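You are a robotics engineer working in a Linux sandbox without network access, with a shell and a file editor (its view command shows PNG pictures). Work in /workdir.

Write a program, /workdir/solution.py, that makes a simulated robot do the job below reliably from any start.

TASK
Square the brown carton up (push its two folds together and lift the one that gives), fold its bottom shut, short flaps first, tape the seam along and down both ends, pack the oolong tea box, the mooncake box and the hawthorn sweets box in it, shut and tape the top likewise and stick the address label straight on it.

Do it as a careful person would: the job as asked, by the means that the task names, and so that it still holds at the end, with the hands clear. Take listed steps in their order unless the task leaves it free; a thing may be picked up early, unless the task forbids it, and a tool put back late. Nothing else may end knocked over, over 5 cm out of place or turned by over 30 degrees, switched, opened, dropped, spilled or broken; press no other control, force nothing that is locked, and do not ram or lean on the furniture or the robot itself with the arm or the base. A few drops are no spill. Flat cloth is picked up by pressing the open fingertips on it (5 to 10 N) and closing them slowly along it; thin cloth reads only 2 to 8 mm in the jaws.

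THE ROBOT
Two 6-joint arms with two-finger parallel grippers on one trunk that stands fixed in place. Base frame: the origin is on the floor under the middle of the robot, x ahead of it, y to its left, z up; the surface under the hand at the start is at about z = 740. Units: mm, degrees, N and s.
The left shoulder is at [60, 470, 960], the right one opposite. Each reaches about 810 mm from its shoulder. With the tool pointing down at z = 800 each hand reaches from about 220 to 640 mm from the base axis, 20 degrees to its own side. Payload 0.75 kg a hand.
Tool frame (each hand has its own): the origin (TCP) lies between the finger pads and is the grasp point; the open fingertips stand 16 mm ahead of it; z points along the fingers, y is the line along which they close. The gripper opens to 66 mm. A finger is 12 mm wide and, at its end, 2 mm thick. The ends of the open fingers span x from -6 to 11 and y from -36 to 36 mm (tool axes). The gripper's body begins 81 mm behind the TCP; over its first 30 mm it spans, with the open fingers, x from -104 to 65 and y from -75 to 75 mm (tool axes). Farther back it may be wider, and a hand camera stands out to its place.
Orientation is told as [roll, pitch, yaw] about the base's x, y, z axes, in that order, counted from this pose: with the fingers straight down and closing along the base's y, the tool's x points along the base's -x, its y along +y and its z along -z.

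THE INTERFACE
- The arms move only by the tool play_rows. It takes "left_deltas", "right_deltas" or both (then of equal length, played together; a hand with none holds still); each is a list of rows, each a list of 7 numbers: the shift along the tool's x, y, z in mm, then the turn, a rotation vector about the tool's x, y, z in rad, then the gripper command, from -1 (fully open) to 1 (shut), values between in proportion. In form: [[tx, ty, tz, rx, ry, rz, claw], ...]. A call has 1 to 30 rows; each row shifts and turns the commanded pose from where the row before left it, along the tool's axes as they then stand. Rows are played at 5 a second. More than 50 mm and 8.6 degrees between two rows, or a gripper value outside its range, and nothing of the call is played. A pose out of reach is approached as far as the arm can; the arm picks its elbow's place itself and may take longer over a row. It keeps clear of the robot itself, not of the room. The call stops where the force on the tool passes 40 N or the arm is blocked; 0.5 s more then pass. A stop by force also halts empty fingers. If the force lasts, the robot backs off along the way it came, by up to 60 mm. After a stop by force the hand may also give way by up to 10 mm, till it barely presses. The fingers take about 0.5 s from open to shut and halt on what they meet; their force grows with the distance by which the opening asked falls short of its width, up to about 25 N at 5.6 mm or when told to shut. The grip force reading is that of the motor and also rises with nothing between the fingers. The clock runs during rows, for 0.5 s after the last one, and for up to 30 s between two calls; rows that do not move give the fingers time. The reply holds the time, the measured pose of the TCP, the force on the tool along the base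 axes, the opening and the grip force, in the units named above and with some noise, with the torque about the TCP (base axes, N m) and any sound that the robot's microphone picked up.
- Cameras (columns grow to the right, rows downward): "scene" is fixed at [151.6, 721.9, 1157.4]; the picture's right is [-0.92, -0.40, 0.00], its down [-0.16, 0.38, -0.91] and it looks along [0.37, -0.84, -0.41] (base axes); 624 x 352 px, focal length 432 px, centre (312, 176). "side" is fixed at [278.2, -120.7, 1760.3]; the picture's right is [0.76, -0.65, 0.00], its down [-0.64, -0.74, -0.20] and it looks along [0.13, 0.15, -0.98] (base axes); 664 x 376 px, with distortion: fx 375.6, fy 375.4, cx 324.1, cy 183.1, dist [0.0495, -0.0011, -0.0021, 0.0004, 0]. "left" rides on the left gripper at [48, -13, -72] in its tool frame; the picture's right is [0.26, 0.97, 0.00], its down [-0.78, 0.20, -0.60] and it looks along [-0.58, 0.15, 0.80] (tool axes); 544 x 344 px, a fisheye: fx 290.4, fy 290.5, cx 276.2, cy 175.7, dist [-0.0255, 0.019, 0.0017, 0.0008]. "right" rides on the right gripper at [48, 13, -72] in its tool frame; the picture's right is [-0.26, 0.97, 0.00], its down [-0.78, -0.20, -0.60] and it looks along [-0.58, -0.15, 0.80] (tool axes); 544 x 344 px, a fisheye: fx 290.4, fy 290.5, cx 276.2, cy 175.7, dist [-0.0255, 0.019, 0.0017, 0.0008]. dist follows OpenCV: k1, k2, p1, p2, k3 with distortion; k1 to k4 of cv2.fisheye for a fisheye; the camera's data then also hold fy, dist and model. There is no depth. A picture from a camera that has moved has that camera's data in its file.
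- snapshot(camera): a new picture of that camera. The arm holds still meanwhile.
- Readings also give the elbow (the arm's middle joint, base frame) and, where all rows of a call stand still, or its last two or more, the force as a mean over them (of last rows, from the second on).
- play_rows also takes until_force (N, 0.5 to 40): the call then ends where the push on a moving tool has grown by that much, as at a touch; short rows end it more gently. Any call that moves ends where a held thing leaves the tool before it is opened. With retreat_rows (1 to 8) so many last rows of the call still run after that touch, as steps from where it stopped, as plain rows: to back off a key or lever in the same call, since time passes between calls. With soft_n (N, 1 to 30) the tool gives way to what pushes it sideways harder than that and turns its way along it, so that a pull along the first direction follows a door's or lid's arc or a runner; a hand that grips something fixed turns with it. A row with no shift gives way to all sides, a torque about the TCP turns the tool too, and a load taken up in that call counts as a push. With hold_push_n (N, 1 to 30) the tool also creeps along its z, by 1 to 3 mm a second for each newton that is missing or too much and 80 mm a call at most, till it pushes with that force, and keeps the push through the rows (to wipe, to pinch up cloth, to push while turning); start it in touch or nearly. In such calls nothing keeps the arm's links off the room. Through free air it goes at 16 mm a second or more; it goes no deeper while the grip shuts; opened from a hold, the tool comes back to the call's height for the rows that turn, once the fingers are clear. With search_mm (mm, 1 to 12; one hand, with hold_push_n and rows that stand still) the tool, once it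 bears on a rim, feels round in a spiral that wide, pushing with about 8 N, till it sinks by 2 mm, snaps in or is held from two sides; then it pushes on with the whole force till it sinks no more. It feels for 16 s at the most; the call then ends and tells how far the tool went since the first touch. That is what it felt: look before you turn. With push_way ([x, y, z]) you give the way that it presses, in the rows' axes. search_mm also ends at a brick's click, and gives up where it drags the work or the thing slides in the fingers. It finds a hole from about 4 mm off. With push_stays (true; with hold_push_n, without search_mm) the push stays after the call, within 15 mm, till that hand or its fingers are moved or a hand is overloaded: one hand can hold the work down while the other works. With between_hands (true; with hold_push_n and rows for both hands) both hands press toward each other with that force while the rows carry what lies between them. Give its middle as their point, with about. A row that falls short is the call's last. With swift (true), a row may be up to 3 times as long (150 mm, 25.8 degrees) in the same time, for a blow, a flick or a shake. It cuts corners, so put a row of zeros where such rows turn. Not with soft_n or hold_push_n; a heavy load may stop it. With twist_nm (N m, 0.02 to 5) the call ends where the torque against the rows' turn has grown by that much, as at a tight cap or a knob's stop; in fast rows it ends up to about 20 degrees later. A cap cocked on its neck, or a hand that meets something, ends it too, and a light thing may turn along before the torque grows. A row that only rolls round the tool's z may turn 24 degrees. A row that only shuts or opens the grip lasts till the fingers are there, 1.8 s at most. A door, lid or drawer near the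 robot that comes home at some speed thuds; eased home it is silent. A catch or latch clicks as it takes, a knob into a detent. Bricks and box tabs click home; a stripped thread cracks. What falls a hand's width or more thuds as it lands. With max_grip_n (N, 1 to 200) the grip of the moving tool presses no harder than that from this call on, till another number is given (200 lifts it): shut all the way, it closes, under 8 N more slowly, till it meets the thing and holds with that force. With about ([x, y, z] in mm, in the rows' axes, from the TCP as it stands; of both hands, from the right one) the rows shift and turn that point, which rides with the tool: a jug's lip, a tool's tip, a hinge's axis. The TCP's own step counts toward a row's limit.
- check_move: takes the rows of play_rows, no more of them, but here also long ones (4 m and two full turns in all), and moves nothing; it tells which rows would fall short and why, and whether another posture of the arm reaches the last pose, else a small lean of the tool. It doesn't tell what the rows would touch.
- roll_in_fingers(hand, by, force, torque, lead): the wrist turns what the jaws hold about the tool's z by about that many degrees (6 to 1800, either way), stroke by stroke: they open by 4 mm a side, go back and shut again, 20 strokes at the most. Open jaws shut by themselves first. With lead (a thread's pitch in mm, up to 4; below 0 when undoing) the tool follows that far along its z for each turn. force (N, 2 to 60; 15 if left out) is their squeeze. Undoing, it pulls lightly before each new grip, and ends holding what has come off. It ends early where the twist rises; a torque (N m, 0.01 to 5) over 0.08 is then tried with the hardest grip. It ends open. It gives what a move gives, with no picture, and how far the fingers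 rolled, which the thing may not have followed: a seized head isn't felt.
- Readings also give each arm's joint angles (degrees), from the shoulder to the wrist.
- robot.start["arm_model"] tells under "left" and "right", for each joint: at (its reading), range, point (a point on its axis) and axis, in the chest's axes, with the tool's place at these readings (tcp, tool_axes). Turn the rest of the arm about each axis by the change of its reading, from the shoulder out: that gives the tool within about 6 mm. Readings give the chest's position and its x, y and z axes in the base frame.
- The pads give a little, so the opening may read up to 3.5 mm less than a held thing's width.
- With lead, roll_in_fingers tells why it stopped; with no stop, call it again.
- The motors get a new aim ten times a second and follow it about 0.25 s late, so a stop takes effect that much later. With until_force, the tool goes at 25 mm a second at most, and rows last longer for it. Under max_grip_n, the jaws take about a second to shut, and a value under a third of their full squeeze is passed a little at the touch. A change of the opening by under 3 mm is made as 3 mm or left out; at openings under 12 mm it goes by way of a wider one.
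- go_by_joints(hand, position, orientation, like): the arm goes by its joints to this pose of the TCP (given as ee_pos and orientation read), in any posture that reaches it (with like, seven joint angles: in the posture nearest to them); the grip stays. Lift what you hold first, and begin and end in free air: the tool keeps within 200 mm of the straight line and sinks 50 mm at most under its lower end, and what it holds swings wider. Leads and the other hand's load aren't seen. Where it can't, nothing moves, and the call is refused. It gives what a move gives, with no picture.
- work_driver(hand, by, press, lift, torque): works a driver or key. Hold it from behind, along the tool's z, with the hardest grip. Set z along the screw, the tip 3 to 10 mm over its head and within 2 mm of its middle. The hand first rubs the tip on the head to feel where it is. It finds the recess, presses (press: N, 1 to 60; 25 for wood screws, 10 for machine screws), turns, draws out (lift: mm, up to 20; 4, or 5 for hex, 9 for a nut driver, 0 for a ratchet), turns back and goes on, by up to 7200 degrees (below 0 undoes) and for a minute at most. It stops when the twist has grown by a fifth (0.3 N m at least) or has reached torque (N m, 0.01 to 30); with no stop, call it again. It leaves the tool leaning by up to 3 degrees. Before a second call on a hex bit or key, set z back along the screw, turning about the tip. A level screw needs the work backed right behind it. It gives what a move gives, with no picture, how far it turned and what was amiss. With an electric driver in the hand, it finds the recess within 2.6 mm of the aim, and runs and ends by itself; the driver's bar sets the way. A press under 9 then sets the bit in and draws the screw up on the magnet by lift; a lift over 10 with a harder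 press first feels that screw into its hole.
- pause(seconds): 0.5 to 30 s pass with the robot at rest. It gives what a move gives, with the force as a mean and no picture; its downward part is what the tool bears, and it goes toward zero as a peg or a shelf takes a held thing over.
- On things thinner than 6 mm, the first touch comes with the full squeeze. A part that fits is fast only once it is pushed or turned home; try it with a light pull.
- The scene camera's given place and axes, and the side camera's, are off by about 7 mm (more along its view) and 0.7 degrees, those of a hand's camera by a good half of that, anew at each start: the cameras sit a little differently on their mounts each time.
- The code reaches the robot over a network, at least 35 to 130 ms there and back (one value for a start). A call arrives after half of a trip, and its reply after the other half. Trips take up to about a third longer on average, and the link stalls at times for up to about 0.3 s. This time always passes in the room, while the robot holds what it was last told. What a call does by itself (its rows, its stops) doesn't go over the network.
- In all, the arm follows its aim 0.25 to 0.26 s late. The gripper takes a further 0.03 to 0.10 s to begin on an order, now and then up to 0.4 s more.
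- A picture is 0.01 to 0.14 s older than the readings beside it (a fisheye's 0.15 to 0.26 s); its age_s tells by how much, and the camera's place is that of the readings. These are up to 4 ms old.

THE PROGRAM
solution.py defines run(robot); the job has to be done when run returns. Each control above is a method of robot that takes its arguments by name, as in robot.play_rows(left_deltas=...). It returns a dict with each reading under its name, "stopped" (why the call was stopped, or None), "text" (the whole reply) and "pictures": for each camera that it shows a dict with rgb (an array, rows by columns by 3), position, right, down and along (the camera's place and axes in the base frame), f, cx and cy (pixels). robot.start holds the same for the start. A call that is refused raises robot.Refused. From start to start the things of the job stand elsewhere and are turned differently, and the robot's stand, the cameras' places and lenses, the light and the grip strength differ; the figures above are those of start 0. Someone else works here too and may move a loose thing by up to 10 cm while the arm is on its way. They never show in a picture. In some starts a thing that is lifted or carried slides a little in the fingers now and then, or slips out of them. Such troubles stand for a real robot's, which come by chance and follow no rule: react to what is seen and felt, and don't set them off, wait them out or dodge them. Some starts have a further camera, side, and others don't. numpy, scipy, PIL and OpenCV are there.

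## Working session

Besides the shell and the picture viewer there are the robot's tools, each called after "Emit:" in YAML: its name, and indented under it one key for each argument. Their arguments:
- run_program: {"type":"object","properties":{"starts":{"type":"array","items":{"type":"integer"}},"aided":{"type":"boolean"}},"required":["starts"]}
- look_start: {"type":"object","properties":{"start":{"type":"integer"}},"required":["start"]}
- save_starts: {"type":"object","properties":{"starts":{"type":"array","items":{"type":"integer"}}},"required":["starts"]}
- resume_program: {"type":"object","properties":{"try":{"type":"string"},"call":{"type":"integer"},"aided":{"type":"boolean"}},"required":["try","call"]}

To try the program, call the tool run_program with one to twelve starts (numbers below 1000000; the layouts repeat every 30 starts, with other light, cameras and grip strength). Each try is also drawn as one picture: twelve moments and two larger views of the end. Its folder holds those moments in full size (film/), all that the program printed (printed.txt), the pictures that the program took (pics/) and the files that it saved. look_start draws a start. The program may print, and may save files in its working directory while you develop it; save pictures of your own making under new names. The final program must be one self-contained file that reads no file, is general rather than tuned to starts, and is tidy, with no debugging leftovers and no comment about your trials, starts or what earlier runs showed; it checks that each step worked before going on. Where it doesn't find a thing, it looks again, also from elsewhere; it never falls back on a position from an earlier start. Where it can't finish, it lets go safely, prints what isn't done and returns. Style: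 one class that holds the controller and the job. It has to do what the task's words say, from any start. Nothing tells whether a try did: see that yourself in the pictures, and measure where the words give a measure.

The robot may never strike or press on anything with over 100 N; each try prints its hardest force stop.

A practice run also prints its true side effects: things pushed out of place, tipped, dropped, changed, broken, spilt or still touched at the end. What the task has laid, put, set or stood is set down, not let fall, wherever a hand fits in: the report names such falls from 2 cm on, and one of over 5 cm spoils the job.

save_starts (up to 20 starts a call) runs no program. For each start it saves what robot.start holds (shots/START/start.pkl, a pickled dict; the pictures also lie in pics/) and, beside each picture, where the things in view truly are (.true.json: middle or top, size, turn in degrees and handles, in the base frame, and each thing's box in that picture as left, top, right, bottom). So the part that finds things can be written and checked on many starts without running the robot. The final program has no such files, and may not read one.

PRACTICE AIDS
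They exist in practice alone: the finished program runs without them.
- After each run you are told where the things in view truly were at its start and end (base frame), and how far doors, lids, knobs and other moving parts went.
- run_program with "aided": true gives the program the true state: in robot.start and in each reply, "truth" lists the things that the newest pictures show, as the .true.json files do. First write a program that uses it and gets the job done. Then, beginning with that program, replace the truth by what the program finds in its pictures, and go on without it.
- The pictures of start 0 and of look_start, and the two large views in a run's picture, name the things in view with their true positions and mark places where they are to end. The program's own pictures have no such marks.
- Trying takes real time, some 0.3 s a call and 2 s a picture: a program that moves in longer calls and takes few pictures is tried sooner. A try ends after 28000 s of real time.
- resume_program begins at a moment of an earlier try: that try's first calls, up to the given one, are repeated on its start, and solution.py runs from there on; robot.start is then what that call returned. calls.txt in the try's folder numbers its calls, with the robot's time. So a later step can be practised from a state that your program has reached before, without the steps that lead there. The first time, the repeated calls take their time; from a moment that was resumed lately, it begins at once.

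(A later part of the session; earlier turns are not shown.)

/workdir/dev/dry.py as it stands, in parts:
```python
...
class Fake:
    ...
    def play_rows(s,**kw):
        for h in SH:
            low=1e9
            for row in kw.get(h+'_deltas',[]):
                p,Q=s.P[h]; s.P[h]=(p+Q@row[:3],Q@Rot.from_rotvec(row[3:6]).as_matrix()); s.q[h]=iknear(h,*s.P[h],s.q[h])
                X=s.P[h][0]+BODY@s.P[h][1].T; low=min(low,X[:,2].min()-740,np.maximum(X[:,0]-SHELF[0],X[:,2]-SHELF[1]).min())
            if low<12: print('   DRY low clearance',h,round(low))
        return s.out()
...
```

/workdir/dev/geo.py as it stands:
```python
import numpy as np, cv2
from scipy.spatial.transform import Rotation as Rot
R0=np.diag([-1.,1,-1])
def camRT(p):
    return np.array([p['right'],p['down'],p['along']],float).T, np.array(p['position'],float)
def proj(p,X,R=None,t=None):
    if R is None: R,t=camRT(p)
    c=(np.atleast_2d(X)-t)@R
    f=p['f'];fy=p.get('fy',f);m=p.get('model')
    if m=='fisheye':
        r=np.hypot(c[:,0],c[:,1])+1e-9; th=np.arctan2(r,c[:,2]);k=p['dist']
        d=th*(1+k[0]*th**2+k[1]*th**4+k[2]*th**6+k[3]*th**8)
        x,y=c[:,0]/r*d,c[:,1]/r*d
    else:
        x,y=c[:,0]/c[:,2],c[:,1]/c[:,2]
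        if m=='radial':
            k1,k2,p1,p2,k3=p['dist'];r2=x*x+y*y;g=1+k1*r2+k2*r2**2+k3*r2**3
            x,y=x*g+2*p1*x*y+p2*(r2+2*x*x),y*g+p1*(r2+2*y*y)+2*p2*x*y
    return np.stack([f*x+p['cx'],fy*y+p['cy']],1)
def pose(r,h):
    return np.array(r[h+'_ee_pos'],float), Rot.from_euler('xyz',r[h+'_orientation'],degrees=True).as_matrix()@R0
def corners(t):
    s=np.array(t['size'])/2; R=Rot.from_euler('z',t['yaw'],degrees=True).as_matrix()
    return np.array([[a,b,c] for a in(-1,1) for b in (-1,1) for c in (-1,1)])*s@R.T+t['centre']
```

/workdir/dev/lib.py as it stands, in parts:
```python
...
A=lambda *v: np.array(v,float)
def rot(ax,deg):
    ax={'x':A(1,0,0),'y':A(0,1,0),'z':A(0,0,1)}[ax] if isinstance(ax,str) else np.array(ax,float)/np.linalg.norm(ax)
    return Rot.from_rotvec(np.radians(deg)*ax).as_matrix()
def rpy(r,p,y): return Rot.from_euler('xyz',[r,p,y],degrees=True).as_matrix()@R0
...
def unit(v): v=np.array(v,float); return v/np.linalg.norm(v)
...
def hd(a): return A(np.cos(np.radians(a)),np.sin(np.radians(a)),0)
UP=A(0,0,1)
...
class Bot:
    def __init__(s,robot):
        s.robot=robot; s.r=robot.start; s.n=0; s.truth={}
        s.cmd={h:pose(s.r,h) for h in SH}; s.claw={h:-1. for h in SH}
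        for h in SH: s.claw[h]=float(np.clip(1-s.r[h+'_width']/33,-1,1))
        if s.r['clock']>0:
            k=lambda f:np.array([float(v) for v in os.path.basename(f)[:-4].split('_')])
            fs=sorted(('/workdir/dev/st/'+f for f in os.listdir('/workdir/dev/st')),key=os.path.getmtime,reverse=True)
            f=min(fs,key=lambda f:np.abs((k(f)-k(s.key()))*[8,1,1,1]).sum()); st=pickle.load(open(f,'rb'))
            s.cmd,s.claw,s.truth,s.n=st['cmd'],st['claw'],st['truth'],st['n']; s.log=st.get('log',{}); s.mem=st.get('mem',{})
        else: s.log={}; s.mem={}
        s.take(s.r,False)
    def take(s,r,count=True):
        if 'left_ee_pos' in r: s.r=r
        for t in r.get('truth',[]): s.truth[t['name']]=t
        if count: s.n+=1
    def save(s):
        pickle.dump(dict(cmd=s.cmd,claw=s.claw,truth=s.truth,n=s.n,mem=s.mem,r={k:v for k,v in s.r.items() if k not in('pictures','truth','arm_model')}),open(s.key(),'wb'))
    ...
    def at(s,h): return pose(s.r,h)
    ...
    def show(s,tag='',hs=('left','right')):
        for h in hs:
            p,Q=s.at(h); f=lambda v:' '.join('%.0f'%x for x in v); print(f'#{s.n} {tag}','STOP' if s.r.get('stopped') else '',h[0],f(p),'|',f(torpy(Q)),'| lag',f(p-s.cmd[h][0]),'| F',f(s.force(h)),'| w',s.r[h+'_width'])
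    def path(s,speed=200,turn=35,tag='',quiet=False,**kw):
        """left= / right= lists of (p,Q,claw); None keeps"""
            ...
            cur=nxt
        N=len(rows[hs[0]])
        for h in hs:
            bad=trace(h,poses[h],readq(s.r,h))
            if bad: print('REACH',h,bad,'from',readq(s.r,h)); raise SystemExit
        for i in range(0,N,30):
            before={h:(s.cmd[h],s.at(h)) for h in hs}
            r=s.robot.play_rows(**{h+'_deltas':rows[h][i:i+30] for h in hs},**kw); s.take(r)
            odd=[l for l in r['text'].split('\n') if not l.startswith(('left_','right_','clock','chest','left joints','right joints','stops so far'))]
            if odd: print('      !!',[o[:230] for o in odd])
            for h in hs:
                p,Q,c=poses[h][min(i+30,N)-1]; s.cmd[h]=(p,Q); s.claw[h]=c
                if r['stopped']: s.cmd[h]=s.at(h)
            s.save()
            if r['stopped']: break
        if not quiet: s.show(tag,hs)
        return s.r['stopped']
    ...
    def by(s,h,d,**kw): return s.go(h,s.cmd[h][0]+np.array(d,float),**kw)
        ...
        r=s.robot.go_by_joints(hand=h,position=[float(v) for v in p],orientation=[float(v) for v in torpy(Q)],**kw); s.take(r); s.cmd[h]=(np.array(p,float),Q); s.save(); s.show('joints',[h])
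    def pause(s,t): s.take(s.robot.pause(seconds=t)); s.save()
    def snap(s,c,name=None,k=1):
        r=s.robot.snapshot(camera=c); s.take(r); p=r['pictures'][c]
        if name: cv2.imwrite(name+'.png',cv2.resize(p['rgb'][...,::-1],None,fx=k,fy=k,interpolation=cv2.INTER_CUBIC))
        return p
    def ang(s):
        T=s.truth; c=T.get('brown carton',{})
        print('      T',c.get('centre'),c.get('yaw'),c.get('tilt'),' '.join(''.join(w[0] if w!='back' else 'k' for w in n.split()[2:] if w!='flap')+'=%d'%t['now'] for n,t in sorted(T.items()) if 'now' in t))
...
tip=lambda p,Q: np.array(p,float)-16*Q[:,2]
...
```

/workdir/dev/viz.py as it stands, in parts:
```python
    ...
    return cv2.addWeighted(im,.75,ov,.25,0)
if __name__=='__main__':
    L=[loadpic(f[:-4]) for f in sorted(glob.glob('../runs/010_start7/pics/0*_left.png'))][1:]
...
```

View /workdir/v/m.png

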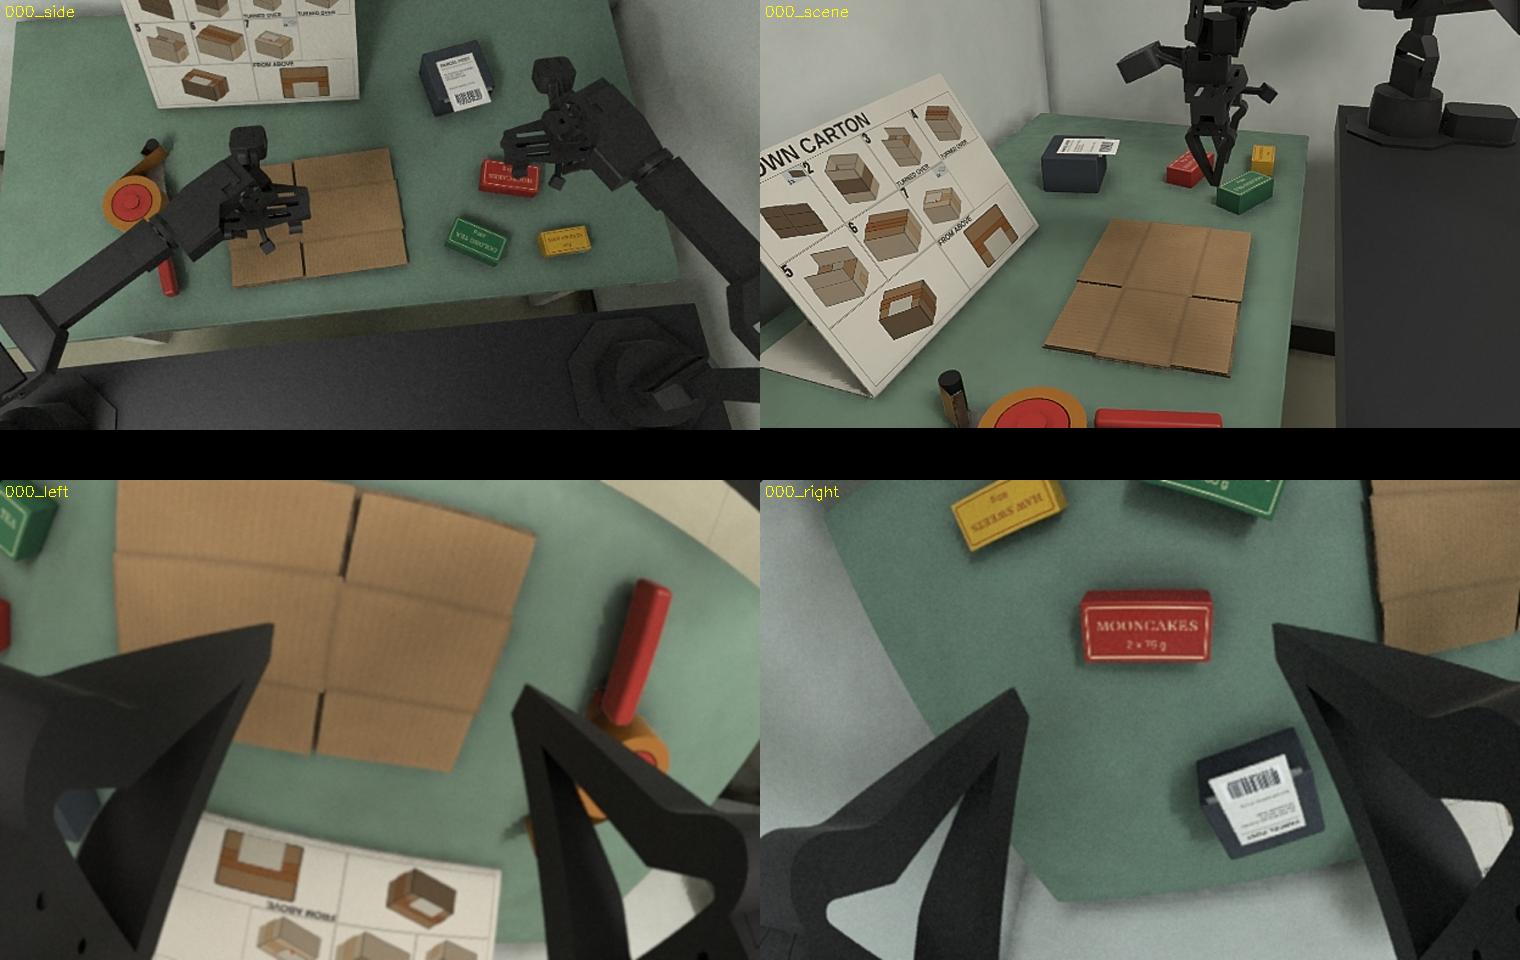

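View /workdir/runs/017_start7/film.png

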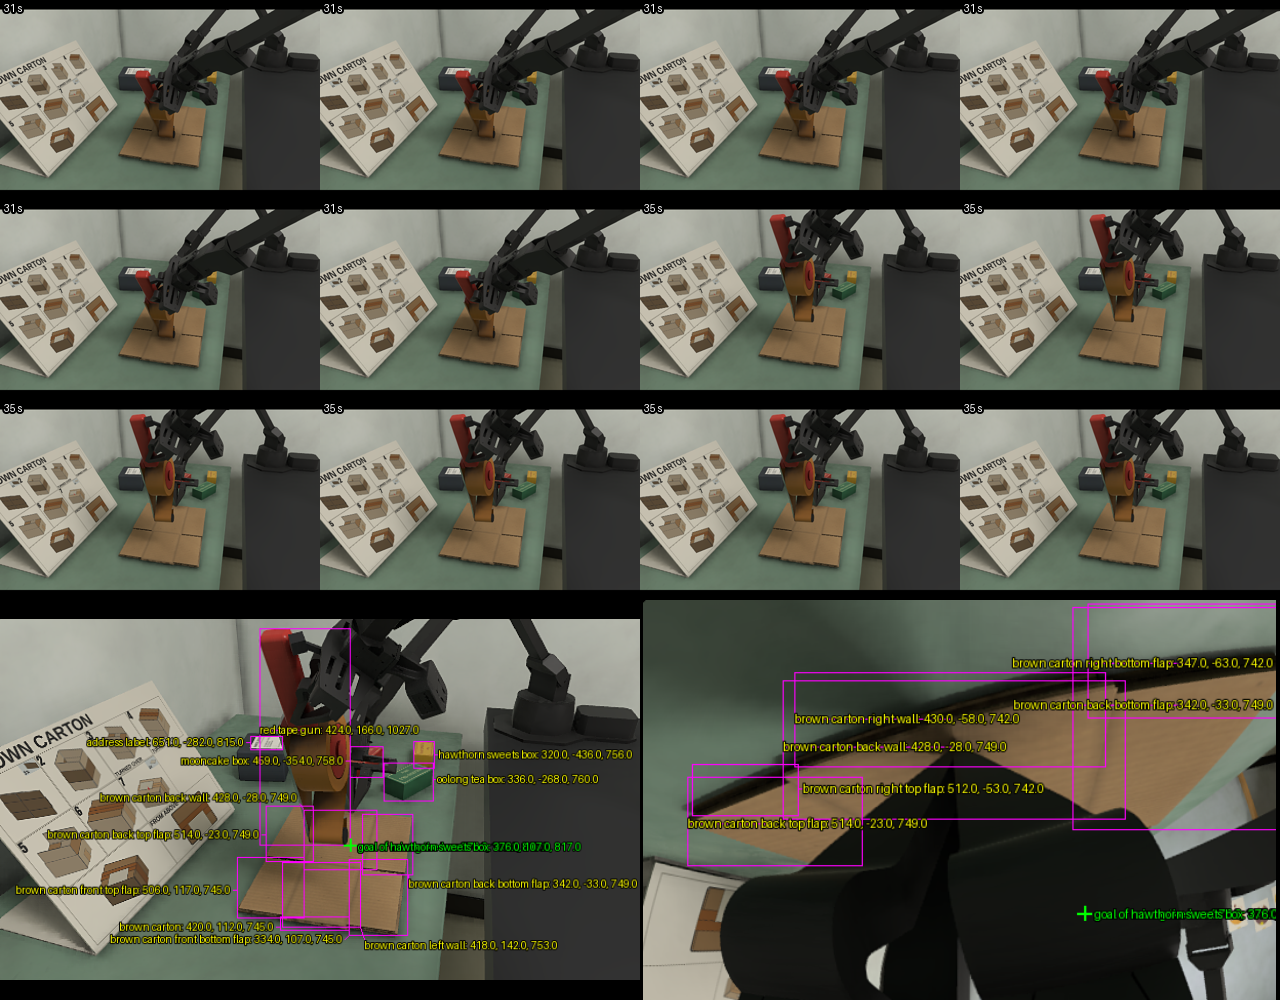

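```bash
cd /workdir; cat > dev/lay.py <<'E'
import sys; sys.path.insert(0,'/workdir/dev')
from lib import *
import glob
def truth(s):
    return {t['name']:t for f in sorted(glob.glob(f'/workdir/shots/{s}/pics/*.true.json')) for t in json.load(open(f))['things']}
def rect(c,yaw,x0,x1,y0,y1): return np.array([np.array(c[:2])+hd(yaw)[:2]*a+hd(yaw+90)[:2]*b for a,b in((x0,y0),(x1,y0),(x1,y1),(x0,y1))])
if __name__=='__main__':
    tiles=[]
    for s in range(30):
        T=truth(s); im=np.full((170,250,3),255,np.uint8); k=.22
        px=lambda P:np.int32(np.c_[125-P[:,1]*k,170-(P[:,0]-150)*k]*16)
        for x in range(200,901,100): cv2.line(im,(0,int(170-(x-150)*k)),(250,int(170-(x-150)*k)),(225,225,225))
        for y in range(-500,501,100): cv2.line(im,(int(125-y*k),0),(int(125-y*k),170),(225,225,225) if y else (150,150,150))
        for n,t in T.items():
            if 'centre' not in t or 'size' not in t or 'goal' in n: continue
            a,b=t['size'][0]/2,t['size'][1]/2; R=rect(t['centre'],t['yaw'],-a,a,-b,b)
            col={'oolong':(0,150,0),'moonca':(0,0,200),'hawtho':(0,190,220),'label ':(60,60,60),'addres':(200,200,0),'red ta':(0,100,255),'brown ':(40,90,140)}.get(n[:6],(200,0,200))
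            if n=='brown carton': R=rect(t['centre'],t['yaw'],-100,240,-120,120); cv2.polylines(im,[px(rect(t['centre'],t['yaw'],-100,40,-120,-50))],True,col,1,cv2.LINE_AA,4)
            cv2.polylines(im,[px(R)],True,col,1,cv2.LINE_AA,4)
        cv2.putText(im,str(s),(2,12),0,.45,(0,0,0)); im[-1]=0; im[:,-1]=0; tiles.append(im)
    cv2.imwrite('/workdir/v/m.png',np.vstack([np.hstack(tiles[i:i+6]) for i in range(0,30,6)]))
    print(set(n for s in range(30) for n in truth(s)))
E
python3 dev/lay.py
```

```text
{'oolong tea box', 'brown carton right top flap', 'brown carton right wall', 'brown carton back wall', 'brown carton left top flap', 'brown carton back bottom flap', 'brown carton right bottom flap', 'address label', 'leaflet', 'brown carton', 'mooncake box', 'brown carton left wall', 'brown carton front top flap', 'red tape gun', 'brown carton inside', 'hawthorn sweets box', 'brown carton left bottom flap', 'label feeder', 'brown carton back top flap', 'brown carton front bottom flap'}
```

View /workdir/v/m.png

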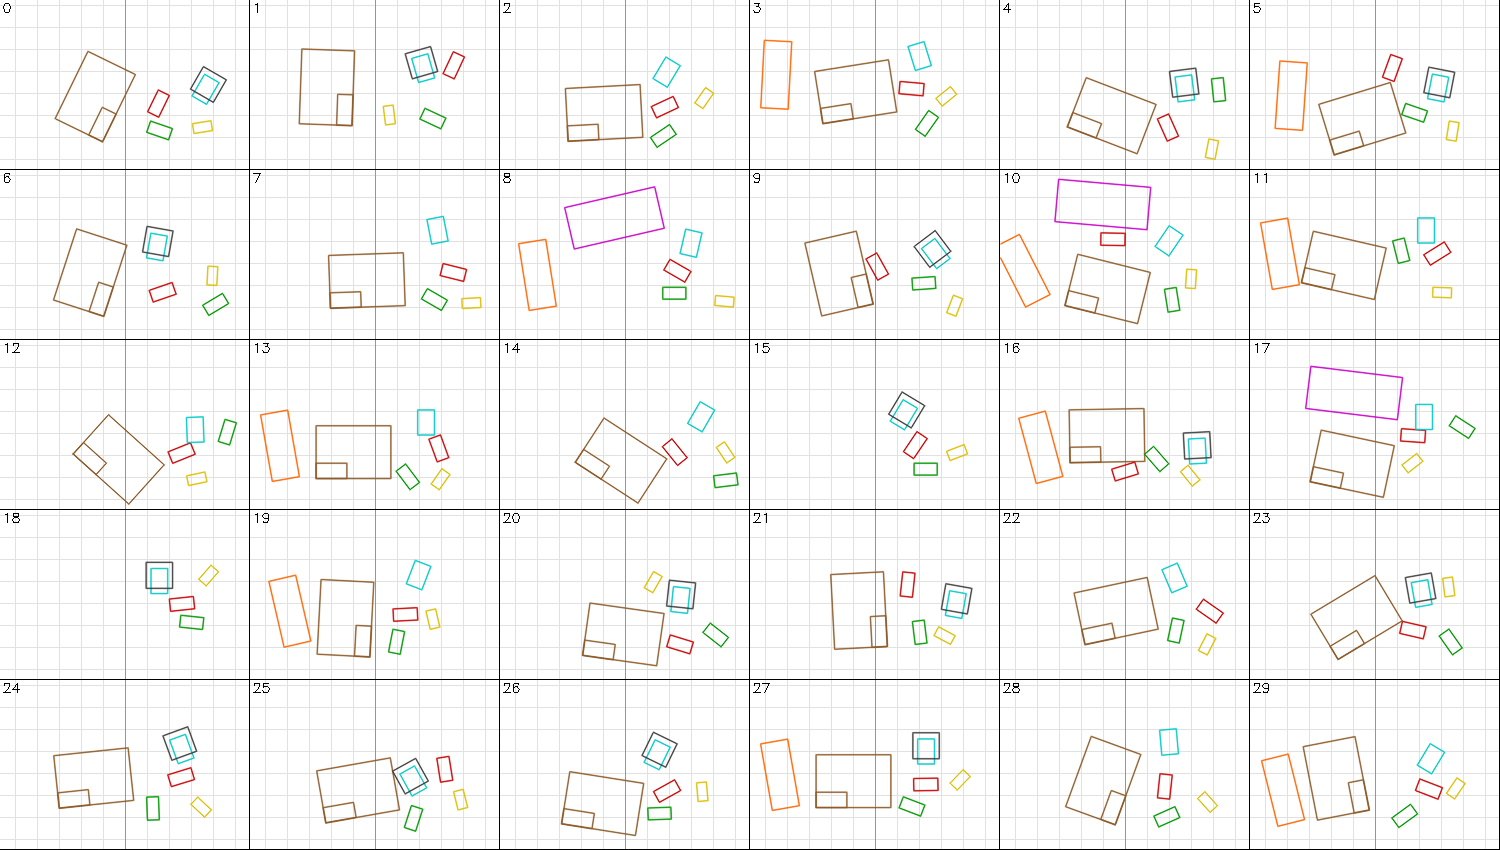

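```bash
cd /workdir; cat > solution.py <<'E'
import sys; sys.path.insert(0,'/workdir/dev')
from lib import *
def run(robot):
    b=Bot(robot)
    c=b.truth['brown carton']; C=A(*c['centre']); ex=hd(c['yaw']); ey=hd(c['yaw']+90); Z=rot('z',c['yaw']+90)
    QL=Z@rpy(0,-30,-90); QR=lambda t:Z@rpy(t,0,0)
    lf=C-100*ex; H=C+100*ex; w=36; cl=1-w/33
    corner=lambda th:H+142*(ex*np.cos(np.radians(th))+UP*np.sin(np.radians(th)))
    L=lambda d,z:tip(lf-ex*d+UP*z,QL)
    b.path(left=[(L(14,150),QL),(L(14,25),QL)],right=[(corner(0)+ex*12+UP*150,QR(45),cl),(corner(0)+ex*12+UP*45,QR(45),cl)],quiet=True)
    b.path(left=[(L(14,0),QL)],right=[(corner(0)+ex*12+UP*20,QR(45),cl)],speed=60,tag='down')
    b.path(left=[(L(-8,0),QL)],right=[(corner(0)-ex*30+UP*21,QR(45),cl)],speed=60,tag='push'); b.ang()
    def R(th,pre):
        k=max(0,1-th/70); rad=(corner(th)-H)/142
        return (corner(th)+k*(-ex*9+UP*22)-rad*pre,QR(45+max(0,th-90)/2),cl)
    for ths in ([10,20,30],[45,60,75],[90,105]):
        b.path(right=[R(t,np.interp(t,[0,60,90],[20,12,5])) for t in ths],speed=80,tag=str(ths[-1])); b.ang()
    b.snap('scene','s105',1.5)
    b.path(left=[(L(30,30),QL),(L(110,200),QL)],quiet=True);b.ang()
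    for ths in ([115,125],[135]):
        b.path(right=[R(t,5) for t in ths],speed=80,tag=str(ths[-1])); b.ang()
    b.snap('scene','s135',1.5)
    b.path(right=[R(t,4) for t in (125,115,105,95)]+[R(85,-10),R(85,-60)],speed=80); b.ang()
    b.pause(3); b.ang()
E
python3 dev/dry.py 7
```

```text
      !! ['']
      !! ['']
      !! ['']
      !! ['']
      !! ['']
      !! ['']
      !! ['']
      !! ['']
      !! ['']
      !! ['']
dry ok
```

```bash
cd /workdir; sed -i "s/if not l.startswith(('left_'/if l and not l.startswith(('left_'/" dev/lib.py
```

```text
(no output)
```

Emit:
run_program:
  starts: [7]
  aided: true

```text
start 7: the program ran to its end; ended at 24 s after 13 calls; force stops 1, the hardest at 43 N; side effects: parcel right is still touched; picture: runs/018_start7/film.png
truly, at the start (base frame, mm): brown carton middle [420.0, 109.0, 742.0], turned -88.0 degrees; oolong tea box middle [336.0, -268.0, 760.0], turned 60.0 degrees; brown carton inside top [375.0, 107.0, 813.0], turned -88.0 degrees; mooncake box middle [459.0, -354.0, 758.0], turned 76.0 degrees; hawthorn sweets box middle [320.0, -436.0, 756.0], turned -87.0 degrees; address label middle [651.0, -282.0, 815.0], turned -79.0 degrees; brown carton left bottom flap middle [336.0, 135.0, 748.0], turned to 0.0 degrees (shut 90.0, open 0.0); brown carton front bottom flap middle [334.0, 105.0, 742.0], turned to 0.0 degrees (shut 90.0, open 0.0); brown carton left wall middle [419.0, 139.0, 748.0], turned to 2.0 degrees (shut 90.0, open 0.0); brown carton back bottom flap middle [339.0, -35.0, 751.0], turned to 0.0 degrees (shut 90.0, open 0.0); brown carton back wall middle [426.0, -31.0, 751.0], turned to 178.0 degrees (shut 90.0, open 0.0); brown carton right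 bottom flap middle [345.0, -65.0, 744.0], turned to -0.0 degrees (shut 90.0, open 0.0); brown carton left top flap middle [501.0, 142.0, 748.0], turned to 0.0 degrees (shut 90.0, open 0.0); brown carton front top flap middle [506.0, 112.0, 742.0], turned to 0.0 degrees (shut 90.0, open 0.0); brown carton right wall middle [427.0, -62.0, 744.0], turned to 2.0 degrees (shut 90.0, open 0.0); brown carton back top flap middle [512.0, -28.0, 751.0], turned to 0.0 degrees (shut 90.0, open 0.0)
truly, at the end (base frame, mm): brown carton middle [417.0, 192.0, 789.0], turned -87.0 degrees; oolong tea box middle [336.0, -268.0, 760.0], turned 60.0 degrees; brown carton inside top [371.0, 223.0, 852.0], turned -87.0 degrees; mooncake box middle [459.0, -354.0, 758.0], turned 76.0 degrees; hawthorn sweets box middle [320.0, -436.0, 756.0], turned -87.0 degrees; address label middle [651.0, -282.0, 815.0], turned -79.0 degrees; brown carton right wall middle [426.0, 43.0, 872.0], turned to 2.0 degrees (shut 90.0, open 0.0); brown carton right bottom flap middle [344.0, 39.0, 872.0], turned to -0.0 degrees (shut 90.0, open 0.0); brown carton back wall middle [425.0, 73.0, 863.0], turned to 178.0 degrees (shut 90.0, open 0.0); brown carton right top flap middle [509.0, 49.0, 872.0], turned to -0.0 degrees (shut 90.0, open 0.0); brown carton back bottom flap middle [338.0, 68.0, 863.0], turned to 0.0 degrees (shut 90.0, open 0.0); brown carton back top flap middle [511.0, 78.0, 863.0], turned to 0.0 degrees (shut 90.0, open 0.0); red tape gun middle [439.0, 391.0, 769.0], turned 11.0 degrees; brown carton left wall middle [416.0, 221.0, 780.0], turned to 2.0 degrees (shut 90.0, open 0.0); brown carton left top flap middle [498.0, 226.0, 780.0], turned to 0.0 degrees (shut 90.0, open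 0.0); brown carton left bottom flap middle [333.0, 216.0, 780.0], turned to 0.4 degrees (shut 90.0, open 0.0)
truly, parts that move: brown carton left bottom flap turns from 90 (shut) to 0 (open) degrees: 0 at the start, 0 to 0.4 on the way, 0.4 at the end; brown carton front bottom flap turns from 90 (shut) to 0 (open) degrees: 0 at the start, 0 to 0 on the way, -0 at the end; brown carton left wall turns from 90 (shut) to 0 (open) degrees: 2 at the start, 2 to 2 on the way, 2 at the end; brown carton back bottom flap turns from 90 (shut) to 0 (open) degrees: 0 at the start, 0 to 0 on the way, 0 at the end; brown carton back wall turns from 90 (shut) to 0 (open) degrees: 178 at the start, 178 to 178 on the way, 178 at the end; brown carton right bottom flap turns from 90 (shut) to 0 (open) degrees: -0 at the start, -0 to -0 on the way, -0 at the end; brown carton left top flap turns from 90 (shut) to 0 (open) degrees: 0 at the start, 0 to 0 on the way, 0 at the end; brown carton front top flap turns from 90 (shut) to 0 (open) degrees: 0 at the start, 0 to 0 on the way, -0 at the end
#2 down  l 415 227 762 | 0 -31 -88 | lag -1 -4 7 | F -1 1 2 | w 65.9
#2 down  r 431 -144 767 | 45 -0 2 | lag 2 1 5 | F -2 -2 3 | w 35.8
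#3 push  l 417 212 762 | 0 -31 -88 | lag 0 3 6 | F -4 4 5 | w 65.9
#3 push  r 434 -111 767 | 45 -1 1 | lag 7 -8 4 | F -2 -5 3 | w 36.2
      T [423.0, 109.0, 746.0] -87.0 2 kb=0 kt=0 kw=178 fb=0 ft=0 lb=0 lt=0 lw=2 rb=0 rt=0 rw=2
#4 30  r 426 -102 798 | 44 2 1 | lag -2 -7 -20 | F -1 -4 -2 | w 35.2
      T [421.0, 107.0, 757.0] -88.0 9 kb=0 kt=0 kw=178 fb=0 ft=0 lb=0 lt=0 lw=2 rb=0 rt=0 rw=2
#5 75  r 428 -34 864 | 44 0 1 | lag 4 -8 -7 | F -3 -7 2 | w 35.5
      T [424.0, 114.0, 786.0] -86.0 27 kb=0 kt=0 kw=178 fb=0 ft=0 lb=0 lt=0 lw=2 rb=0 rt=0 rw=2
      !! ['stopped in row 6 (right hand): the force on the tool passed its limit at 43 N (the readings are from after the stop); the commanded pose is now the measured one']
#6 105 STOP r 456 2 900 | 49 -2 -1 | lag 0 0 0 | F 3 1 0 | w 35.2
      T [439.0, 134.0, 795.0] -84.0 32 kb=0 kt=0 kw=178 fb=0 ft=0 lb=0 lt=0 lw=2 rb=0 rt=0 rw=2
      T [439.0, 135.0, 795.0] -84.0 32 kb=0 kt=0 kw=178 fb=0 ft=0 lb=0 lt=0 lw=2 rb=0 rt=0 rw=2
#9 125  r 418 81 858 | 62 -0 2 | lag -2 -6 4 | F -4 -6 2 | w 34.9
      T [420.0, 231.0, 778.0] -88.0 21 kb=0 kt=0 kw=178 fb=0 ft=0 lb=0 lt=0 lw=2 rb=0 rt=0 rw=2
#10 135  r 420 102 842 | 67 -0 2 | lag -1 -4 3 | F -4 -5 1 | w 35.2
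      T [421.0, 256.0, 772.0] -88.0 18 kb=0 kt=0 kw=178 fb=0 ft=0 lb=0 lt=0 lw=2 rb=0 rt=0 rw=2
#12   r 419 -11 923 | 43 2 3 | lag -5 -3 -20 | F -1 -2 -4 | w 34.9
      T [421.0, 256.0, 772.0] -88.0 18 kb=0 kt=0 kw=178 fb=0 ft=0 lb=0 lt=0 lw=2 rb=0 rt=0 rw=2
      T [421.0, 256.0, 772.0] -88.0 18 kb=0 kt=0 kw=178 fb=0 ft=0 lb=0 lt=0 lw=2 rb=0 rt=0 rw=2
```

```bash
cd /workdir; cat > solution.py <<'E'
import sys; sys.path.insert(0,'/workdir/dev')
from lib import *
def run(robot):
    b=Bot(robot)
    def press(h,way,n,rows,**kw):
        Q=b.cmd[h][1]; t=b.r['clock']
        r=robot.play_rows(**{h+'_deltas':[[0,0,0,0,0,0,b.claw[h]]]*rows},hold_push_n=n,push_way=[float(v) for v in Q.T@way],**kw); b.take(r); b.show('press %g %.1fs'%(n,r['clock']-t),[h])
        print([l[:300] for l in r['text'].split('\n') if l and not l.startswith(('left_','right_','clock','chest'))])
    press('left',-UP,2,5)
    b.pause(1); b.show('rest',['left'])
    press('left',-UP,2,10)
    press('left',-UP,8,10)
    b.pause(1); b.show('rest',['left'])
    b.by('left',[0,0,1],tag='up1')
    b.by('left',[0,0,40],tag='up')
    b.by('left',[0,0,-20],tag='down')
    b.by('right',[0,0,20],tag='up')
    b.by('right',[0,0,-50],until_force=8,speed=20,tag='until')
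    b.by('right',[0,0,30],tag='up')
    b.by('right',[0,0,-10],tag='down')
    press('right',-UP,3,12,push_stays=True)
    b.pause(1); b.show('rest',['right'])
E
python3 - <<'E'
print(open('/workdir/runs/018_start7/calls.txt').read()[:600])
E
```

```text
1 4.2 s play_rows
2 5.3 s play_rows
3 6.7 s play_rows
4 8.5 s play_rows
5 10.4 s play_rows
6 12.2 s play_rows
7 12.2 s snapshot
8 14.2 s play_rows
9 16.4 s play_rows
10 17.5 s play_rows
11 17.5 s snapshot
12 20.9 s play_rows
13 24.5 s pause
```

Emit:
resume_program:
  try: "018_start7"
  call: 2
  aided: true

```text
start 7: the program ran to its end; ended at 26 s after 14 calls; force stops 0; side effects: none; picture: runs/019_start7/film.png
truly, at the start (base frame, mm): brown carton middle [420.0, 109.0, 742.0], turned -88.0 degrees; oolong tea box middle [336.0, -268.0, 760.0], turned 60.0 degrees; brown carton inside top [375.0, 107.0, 813.0], turned -88.0 degrees; mooncake box middle [459.0, -354.0, 758.0], turned 76.0 degrees; hawthorn sweets box middle [320.0, -436.0, 756.0], turned -87.0 degrees; address label middle [651.0, -282.0, 815.0], turned -79.0 degrees; brown carton left bottom flap middle [336.0, 135.0, 748.0], turned to 0.0 degrees (shut 90.0, open 0.0); brown carton front bottom flap middle [334.0, 105.0, 742.0], turned to 0.0 degrees (shut 90.0, open 0.0); brown carton left wall middle [419.0, 139.0, 748.0], turned to 2.0 degrees (shut 90.0, open 0.0); brown carton back bottom flap middle [339.0, -35.0, 751.0], turned to 0.0 degrees (shut 90.0, open 0.0); brown carton back wall middle [426.0, -31.0, 751.0], turned to 178.0 degrees (shut 90.0, open 0.0); brown carton right bottom flap middle [345.0, -65.0, 744.0], turned to -0.0 degrees (shut 90.0, open 0.0); brown carton left top flap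 middle [501.0, 142.0, 748.0], turned to 0.0 degrees (shut 90.0, open 0.0); brown carton front top flap middle [506.0, 112.0, 742.0], turned to 0.0 degrees (shut 90.0, open 0.0); brown carton right wall middle [427.0, -62.0, 744.0], turned to 2.0 degrees (shut 90.0, open 0.0); brown carton back top flap middle [512.0, -28.0, 751.0], turned to 0.0 degrees (shut 90.0, open 0.0)
truly, at the end (base frame, mm): brown carton middle [420.0, 109.0, 742.0], turned -88.0 degrees; oolong tea box middle [336.0, -268.0, 760.0], turned 60.0 degrees; brown carton inside top [375.0, 107.0, 813.0], turned -88.0 degrees; mooncake box middle [459.0, -354.0, 758.0], turned 76.0 degrees; hawthorn sweets box middle [320.0, -436.0, 756.0], turned -87.0 degrees; address label middle [651.0, -282.0, 815.0], turned -79.0 degrees; brown carton right wall middle [427.0, -62.0, 744.0], turned to 2.0 degrees (shut 90.0, open 0.0); brown carton left wall middle [419.0, 139.0, 748.0], turned to 2.0 degrees (shut 90.0, open 0.0); brown carton back wall middle [426.0, -31.0, 751.0], turned to 178.0 degrees (shut 90.0, open 0.0); brown carton right bottom flap middle [345.0, -65.0, 744.0], turned to -0.0 degrees (shut 90.0, open 0.0); brown carton right top flap middle [509.0, -58.0, 744.0], turned to -0.0 degrees (shut 90.0, open 0.0); brown carton left top flap middle [501.0, 142.0, 748.0], turned to 0.0 degrees (shut 90.0, open 0.0); brown carton left bottom flap middle [336.0, 135.0, 748.0], turned to 0.0 degrees (shut 90.0, open 0.0); brown carton back bottom flap middle [339.0, -35.0, 751.0], turned to 0.0 degrees (shut 90.0, open 0.0); red tape gun middle [436.0, 356.0, 769.0], turned 12.0 degrees; brown carton back top flap middle [512.0, -28.0, 751.0], turned to 0.0 degrees (shut 90.0, open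 0.0)
truly, parts that move: brown carton left bottom flap turns from 90 (shut) to 0 (open) degrees: 0 at the start, 0 to 0 on the way, 0 at the end; brown carton front bottom flap turns from 90 (shut) to 0 (open) degrees: 0 at the start, 0 to 0 on the way, 0 at the end; brown carton left wall turns from 90 (shut) to 0 (open) degrees: 2 at the start, 2 to 2 on the way, 2 at the end; brown carton back bottom flap turns from 90 (shut) to 0 (open) degrees: 0 at the start, 0 to 0 on the way, 0 at the end; brown carton back wall turns from 90 (shut) to 0 (open) degrees: 178 at the start, 178 to 178 on the way, 178 at the end; brown carton right bottom flap turns from 90 (shut) to 0 (open) degrees: -0 at the start, -0 to -0 on the way, -0 at the end; brown carton left top flap turns from 90 (shut) to 0 (open) degrees: 0 at the start, 0 to 0 on the way, 0 at the end; brown carton front top flap turns from 90 (shut) to 0 (open) degrees: 0 at the start, 0 to 0 on the way, 0 at the end
#3 press 2 1.6s  l 414 228 757 | 0 -31 -88 | lag -1 -3 1 | F -2 1 3 | w 65.9
["left joints allow a turn about the tool's z of: [60.0, -290.0]"]
#4 rest  l 414 228 757 | 0 -31 -88 | lag -1 -3 1 | F -5 3 7 | w 65.9
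#5 press 2 2.6s  l 414 228 757 | 0 -31 -88 | lag -1 -3 1 | F -4 1 5 | w 65.9
["left joints allow a turn about the tool's z of: [60.0, -290.0]"]
#6 press 8 2.6s  l 415 228 757 | 0 -31 -88 | lag -1 -3 1 | F -7 5 10 | w 65.9
["left joints allow a turn about the tool's z of: [60.0, -290.0]"]
#7 rest  l 415 228 757 | 0 -31 -88 | lag -1 -3 1 | F -7 5 11 | w 65.9
#8 up1  l 415 228 757 | 0 -31 -88 | lag -1 -3 0 | F -5 3 8 | w 65.9
#9 up  l 413 231 782 | -1 -30 -88 | lag -3 0 -15 | F 3 -1 -3 | w 65.9
#10 down  l 417 230 777 | 1 -31 -89 | lag 1 -1 1 | F 2 0 2 | w 65.9
#11 up  r 430 -146 767 | 44 1 2 | lag 1 -1 -15 | F 4 2 -4 | w 35.8
      !! ["stopped in row 7 (right hand): the force on the tool changed by as much as was asked; the commanded pose now lies on the row's line, as far along as the tool got"]
#12 until STOP r 432 -144 767 | 45 0 2 | lag 0 0 0 | F -0 2 2 | w 35.2
#13 up  r 429 -144 786 | 44 1 2 | lag -2 0 -11 | F 3 1 -4 | w 35.8
#14 down  r 430 -143 788 | 45 0 2 | lag -2 1 1 | F 0 -0 -0 | w 35.8
#15 press 3 3.0s  r 428 -143 767 | 45 -0 2 | lag -3 1 -20 | F -3 -2 2 | w 35.8
["right joints allow a turn about the tool's z of: [210.0, -130.0]"]
#16 rest  r 428 -143 767 | 45 -0 2 | lag -3 1 -20 | F -6 -4 6 | w 35.8
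```

```bash
cd /workdir; python3 - <<'E'
s=open('dev/lib.py').read()
s=s.replace("    def pause(s,t):","""    def press(s,way,n=2,rows=6,tag='press',**kw):
        \"\"\"way: {hand: world way}; one hand after the other\"\"\"
        for h,w in way.items():
            p0=s.at(h)[0]; Q=s.cmd[h][1]; w=unit(w)
            s.take(s.robot.play_rows(**{h+'_deltas':[[0,0,0,0,0,0,s.claw[h]]]*rows},hold_push_n=n,push_way=[float(v) for v in Q.T@w],**kw))
            s.cmd[h]=(s.cmd[h][0]+w*((s.at(h)[0]-p0)@w+n*.7),Q); s.save(); s.show(tag,[h])
    def pause(s,t):""")
open('dev/lib.py','w').write(s)
E
cat > solution.py <<'E'
import sys; sys.path.insert(0,'/workdir/dev')
from lib import *
def run(robot):
    b=Bot(robot)
    c=b.truth['brown carton']; C=A(*c['centre']); ex=hd(c['yaw']); ey=hd(c['yaw']+90); Z=rot('z',c['yaw']+90)
    QL=Z@rpy(0,-30,-90); QR=lambda t:Z@rpy(t,0,0)
    lf=C-100*ex; H=C+100*ex; w=36; cl=1-w/33
    corner=lambda th:H+142*(ex*np.cos(np.radians(th))+UP*np.sin(np.radians(th)))
    b.press({'left':-UP,'right':-UP})
    b.path(left=[(b.cmd['left'][0]+ex*22,)],right=[(b.cmd['right'][0]-ex*42,)],speed=60,tag='push'); b.ang()
    def R(th,pre):
        k=max(0,1-th/70); rad=(corner(th)-H)/142
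        return (corner(th)+k*(-ex*9+UP*22)-rad*pre,QR(45+max(0,th-90)/2),cl)
    for ths in ([10,20,30],[45,60,75],[90,105]):
        b.path(right=[R(t,np.interp(t,[0,60,90],[25,14,5])) for t in ths],speed=80,tag=str(ths[-1])); b.ang()
        if b.truth['brown carton left wall']['now']<10: return
    b.snap('scene','s105',1.5)
    p=b.cmd['left'][0]
    b.path(left=[(p-ex*30+UP*30,),(p-ex*110+UP*200,)],quiet=True);b.ang()
    for ths in ([115,125],[135]):
        b.path(right=[R(t,5) for t in ths],speed=80,tag=str(ths[-1])); b.ang()
    b.snap('scene','s135',1.5)
    b.path(right=[R(t,4) for t in (125,115,105,95)]+[R(85,-10),R(85,-60)],speed=80); b.ang()
    b.pause(3); b.ang()
E
```

```text
(no output)
```

Emit:
resume_program:
  try: "018_start7"
  call: 2
  aided: true

```text
start 7: the program ran to its end; ended at 13 s after 4 calls; force stops 0; side effects: parcel right is still touched; parcel back is still touched; parcel left is still touched; picture: runs/020_start7/film.png
truly, at the start (base frame, mm): brown carton middle [420.0, 109.0, 742.0], turned -88.0 degrees; oolong tea box middle [336.0, -268.0, 760.0], turned 60.0 degrees; brown carton inside top [375.0, 107.0, 813.0], turned -88.0 degrees; mooncake box middle [459.0, -354.0, 758.0], turned 76.0 degrees; hawthorn sweets box middle [320.0, -436.0, 756.0], turned -87.0 degrees; address label middle [651.0, -282.0, 815.0], turned -79.0 degrees; brown carton left bottom flap middle [336.0, 135.0, 748.0], turned to 0.0 degrees (shut 90.0, open 0.0); brown carton front bottom flap middle [334.0, 105.0, 742.0], turned to 0.0 degrees (shut 90.0, open 0.0); brown carton left wall middle [419.0, 139.0, 748.0], turned to 2.0 degrees (shut 90.0, open 0.0); brown carton back bottom flap middle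 [339.0, -35.0, 751.0], turned to 0.0 degrees (shut 90.0, open 0.0); brown carton back wall middle [426.0, -31.0, 751.0], turned to 178.0 degrees (shut 90.0, open 0.0); brown carton right bottom flap middle [345.0, -65.0, 744.0], turned to -0.0 degrees (shut 90.0, open 0.0); brown carton left top flap middle [501.0, 142.0, 748.0], turned to 0.0 degrees (shut 90.0, open 0.0); brown carton front top flap middle [506.0, 112.0, 742.0], turned to 0.0 degrees (shut 90.0, open 0.0); brown carton right wall middle [427.0, -62.0, 744.0], turned to 2.0 degrees (shut 90.0, open 0.0); brown carton back top flap middle [512.0, -28.0, 751.0], turned to 0.0 degrees (shut 90.0, open 0.0)
truly, at the end (base frame, mm): brown carton middle [420.0, 103.0, 759.0], turned -87.0 degrees; oolong tea box middle [336.0, -268.0, 760.0], turned 60.0 degrees; brown carton inside top [374.0, 112.0, 830.0], turned -87.0 degrees; mooncake box middle [459.0, -354.0, 758.0], turned 76.0 degrees; hawthorn sweets box middle [320.0, -436.0, 756.0], turned -87.0 degrees; address label middle [651.0, -282.0, 815.0], turned -79.0 degrees; brown carton right wall middle [430.0, -64.0, 791.0], turned to 2.0 degrees (shut 90.0, open 0.0); brown carton back wall middle [428.0, -33.0, 792.0], turned to 178.0 degrees (shut 90.0, open 0.0); brown carton left wall middle [418.0, 134.0, 760.0], turned to 2.0 degrees (shut 90.0, open 0.0); brown carton right bottom flap middle [348.0, -69.0, 791.0], turned to -0.0 degrees (shut 90.0, open 0.0); brown carton right top flap middle [512.0, -59.0, 791.0], turned to -0.0 degrees (shut 90.0, open 0.0); brown carton back bottom flap middle [342.0, -39.0, 792.0], turned to 0.0 degrees (shut 90.0, open 0.0); brown carton left top flap middle [500.0, 139.0, 760.0], turned to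 0.0 degrees (shut 90.0, open 0.0); brown carton back top flap middle [514.0, -28.0, 792.0], turned to 0.0 degrees (shut 90.0, open 0.0); brown carton left bottom flap middle [336.0, 128.0, 760.0], turned to 0.0 degrees (shut 90.0, open 0.0); brown carton front top flap middle [506.0, 108.0, 759.0], turned to -0.0 degrees (shut 90.0, open 0.0)
truly, parts that move: brown carton left bottom flap turns from 90 (shut) to 0 (open) degrees: 0 at the start, 0 to 0 on the way, 0 at the end; brown carton front bottom flap turns from 90 (shut) to 0 (open) degrees: 0 at the start, 0 to 0 on the way, 0 at the end; brown carton left wall turns from 90 (shut) to 0 (open) degrees: 2 at the start, 2 to 2 on the way, 2 at the end; brown carton back bottom flap turns from 90 (shut) to 0 (open) degrees: 0 at the start, 0 to 0 on the way, 0 at the end; brown carton back wall turns from 90 (shut) to 0 (open) degrees: 178 at the start, 178 to 178 on the way, 178 at the end; brown carton right bottom flap turns from 90 (shut) to 0 (open) degrees: -0 at the start, -0 to -0 on the way, -0 at the end; brown carton left top flap turns from 90 (shut) to 0 (open) degrees: 0 at the start, 0 to 0 on the way, 0 at the end; brown carton front top flap turns from 90 (shut) to 0 (open) degrees: 0 at the start, 0 to 0 on the way, -0 at the end
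#3 press  l 414 228 757 | 1 -31 -88 | lag -1 -3 8 | F -3 2 4 | w 65.9
#4 press  r 432 -144 767 | 45 -0 2 | lag 3 1 6 | F -3 -3 5 | w 35.8
#5 push  l 419 214 757 | 1 -31 -88 | lag 2 5 8 | F -4 9 8 | w 65.9
#5 push  r 436 -111 767 | 45 -1 1 | lag 9 -9 7 | F -7 -15 12 | w 36.8
      T [421.0, 103.0, 747.0] -86.0 3 kb=0 kt=0 kw=178 fb=0 ft=0 lb=0 lt=0 lw=2 rb=0 rt=0 rw=2
#6 30  r 431 -101 802 | 44 1 1 | lag 4 -10 -14 | F 0 -6 -1 | w 36.5
      T [420.0, 103.0, 759.0] -87.0 10 kb=0 kt=0 kw=178 fb=0 ft=0 lb=0 lt=0 lw=2 rb=0 rt=0 rw=2
```

```bash
cd /workdir; python3 - <<'E'
s=open('solution.py').read()
s=s.replace("ex*22,)],right=[(b.cmd['right'][0]-ex*42,)]","ex*22,)],right=[(b.cmd['right'][0]-ex*62,)]").replace("[0,60,90],[25,14,5]","[0,20,60,90],[42,36,16,5]")
open('solution.py','w').write(s)
E
```

```text
(no output)
```

Emit:
resume_program:
  try: "018_start7"
  call: 2
  aided: true

```text
start 7: the program ran to its end; ended at 14 s after 4 calls; force stops 0; side effects: parcel right is still touched; parcel back is still touched; parcel left is still touched; picture: runs/021_start7/film.png
truly, at the start (base frame, mm): brown carton middle [420.0, 109.0, 742.0], turned -88.0 degrees; oolong tea box middle [336.0, -268.0, 760.0], turned 60.0 degrees; brown carton inside top [375.0, 107.0, 813.0], turned -88.0 degrees; mooncake box middle [459.0, -354.0, 758.0], turned 76.0 degrees; hawthorn sweets box middle [320.0, -436.0, 756.0], turned -87.0 degrees; address label middle [651.0, -282.0, 815.0], turned -79.0 degrees; brown carton left bottom flap middle [336.0, 135.0, 748.0], turned to 0.0 degrees (shut 90.0, open 0.0); brown carton front bottom flap middle [334.0, 105.0, 742.0], turned to 0.0 degrees (shut 90.0, open 0.0); brown carton left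 wall middle [419.0, 139.0, 748.0], turned to 2.0 degrees (shut 90.0, open 0.0); brown carton back bottom flap middle [339.0, -35.0, 751.0], turned to 0.0 degrees (shut 90.0, open 0.0); brown carton back wall middle [426.0, -31.0, 751.0], turned to 178.0 degrees (shut 90.0, open 0.0); brown carton right bottom flap middle [345.0, -65.0, 744.0], turned to -0.0 degrees (shut 90.0, open 0.0); brown carton left top flap middle [501.0, 142.0, 748.0], turned to 0.0 degrees (shut 90.0, open 0.0); brown carton front top flap middle [506.0, 112.0, 742.0], turned to 0.0 degrees (shut 90.0, open 0.0); brown carton right wall middle [427.0, -62.0, 744.0], turned to 2.0 degrees (shut 90.0, open 0.0); brown carton back top flap middle [512.0, -28.0, 751.0], turned to 0.0 degrees (shut 90.0, open 0.0)
truly, at the end (base frame, mm): brown carton middle [420.0, 109.0, 755.0], turned -87.0 degrees; oolong tea box middle [336.0, -268.0, 760.0], turned 60.0 degrees; brown carton inside top [375.0, 116.0, 826.0], turned -87.0 degrees; mooncake box middle [459.0, -354.0, 758.0], turned 76.0 degrees; hawthorn sweets box middle [320.0, -436.0, 756.0], turned -87.0 degrees; address label middle [651.0, -282.0, 815.0], turned -79.0 degrees; brown carton right wall middle [430.0, -59.0, 781.0], turned to 2.0 degrees (shut 90.0, open 0.0); brown carton back wall middle [429.0, -29.0, 783.0], turned to 178.0 degrees (shut 90.0, open 0.0); brown carton left wall middle [419.0, 139.0, 757.0], turned to 2.0 degrees (shut 90.0, open 0.0); brown carton right top flap middle [513.0, -54.0, 781.0], turned to -0.0 degrees (shut 90.0, open 0.0); brown carton right bottom flap middle [348.0, -64.0, 781.0], turned to -0.0 degrees (shut 90.0, open 0.0); brown carton left top flap middle [501.0, 144.0, 757.0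], turned to 0.0 degrees (shut 90.0, open 0.0); brown carton back top flap middle [515.0, -23.0, 783.0], turned to 0.0 degrees (shut 90.0, open 0.0); brown carton back bottom flap middle [342.0, -34.0, 783.0], turned to 0.0 degrees (shut 90.0, open 0.0); brown carton left bottom flap middle [336.0, 134.0, 757.0], turned to 0.0 degrees (shut 90.0, open 0.0); brown carton front top flap middle [507.0, 114.0, 755.0], turned to 0.0 degrees (shut 90.0, open 0.0)
truly, parts that move: brown carton left bottom flap turns from 90 (shut) to 0 (open) degrees: 0 at the start, 0 to 0 on the way, 0 at the end; brown carton front bottom flap turns from 90 (shut) to 0 (open) degrees: 0 at the start, 0 to 0 on the way, 0 at the end; brown carton left wall turns from 90 (shut) to 0 (open) degrees: 2 at the start, 2 to 2 on the way, 2 at the end; brown carton back bottom flap turns from 90 (shut) to 0 (open) degrees: 0 at the start, 0 to 0 on the way, 0 at the end; brown carton back wall turns from 90 (shut) to 0 (open) degrees: 178 at the start, 178 to 178 on the way, 178 at the end; brown carton right bottom flap turns from 90 (shut) to 0 (open) degrees: -0 at the start, -0 to -0 on the way, -0 at the end; brown carton left top flap turns from 90 (shut) to 0 (open) degrees: 0 at the start, 0 to 0 on the way, 0 at the end; brown carton front top flap turns from 90 (shut) to 0 (open) degrees: 0 at the start, 0 to 0 on the way, 0 at the end
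#3 press  l 414 228 757 | 1 -31 -88 | lag -1 -3 8 | F -3 2 4 | w 65.9
#4 press  r 432 -144 767 | 45 -0 2 | lag 3 1 6 | F -3 -3 5 | w 35.8
#5 push  l 421 220 757 | 1 -30 -88 | lag 5 11 8 | F -6 18 12 | w 65.6
#5 push  r 442 -102 768 | 44 -1 1 | lag 15 -19 7 | F -8 -27 16 | w 38.4
      T [422.0, 109.0, 748.0] -86.0 3 kb=0 kt=0 kw=178 fb=0 ft=0 lb=0 lt=0 lw=2 rb=0 rt=0 rw=2
#6 30  r 437 -99 791 | 43 1 1 | lag 11 -17 -19 | F 2 -13 -0 | w 37.1
      T [420.0, 109.0, 755.0] -87.0 8 kb=0 kt=0 kw=178 fb=0 ft=0 lb=0 lt=0 lw=2 rb=0 rt=0 rw=2
```

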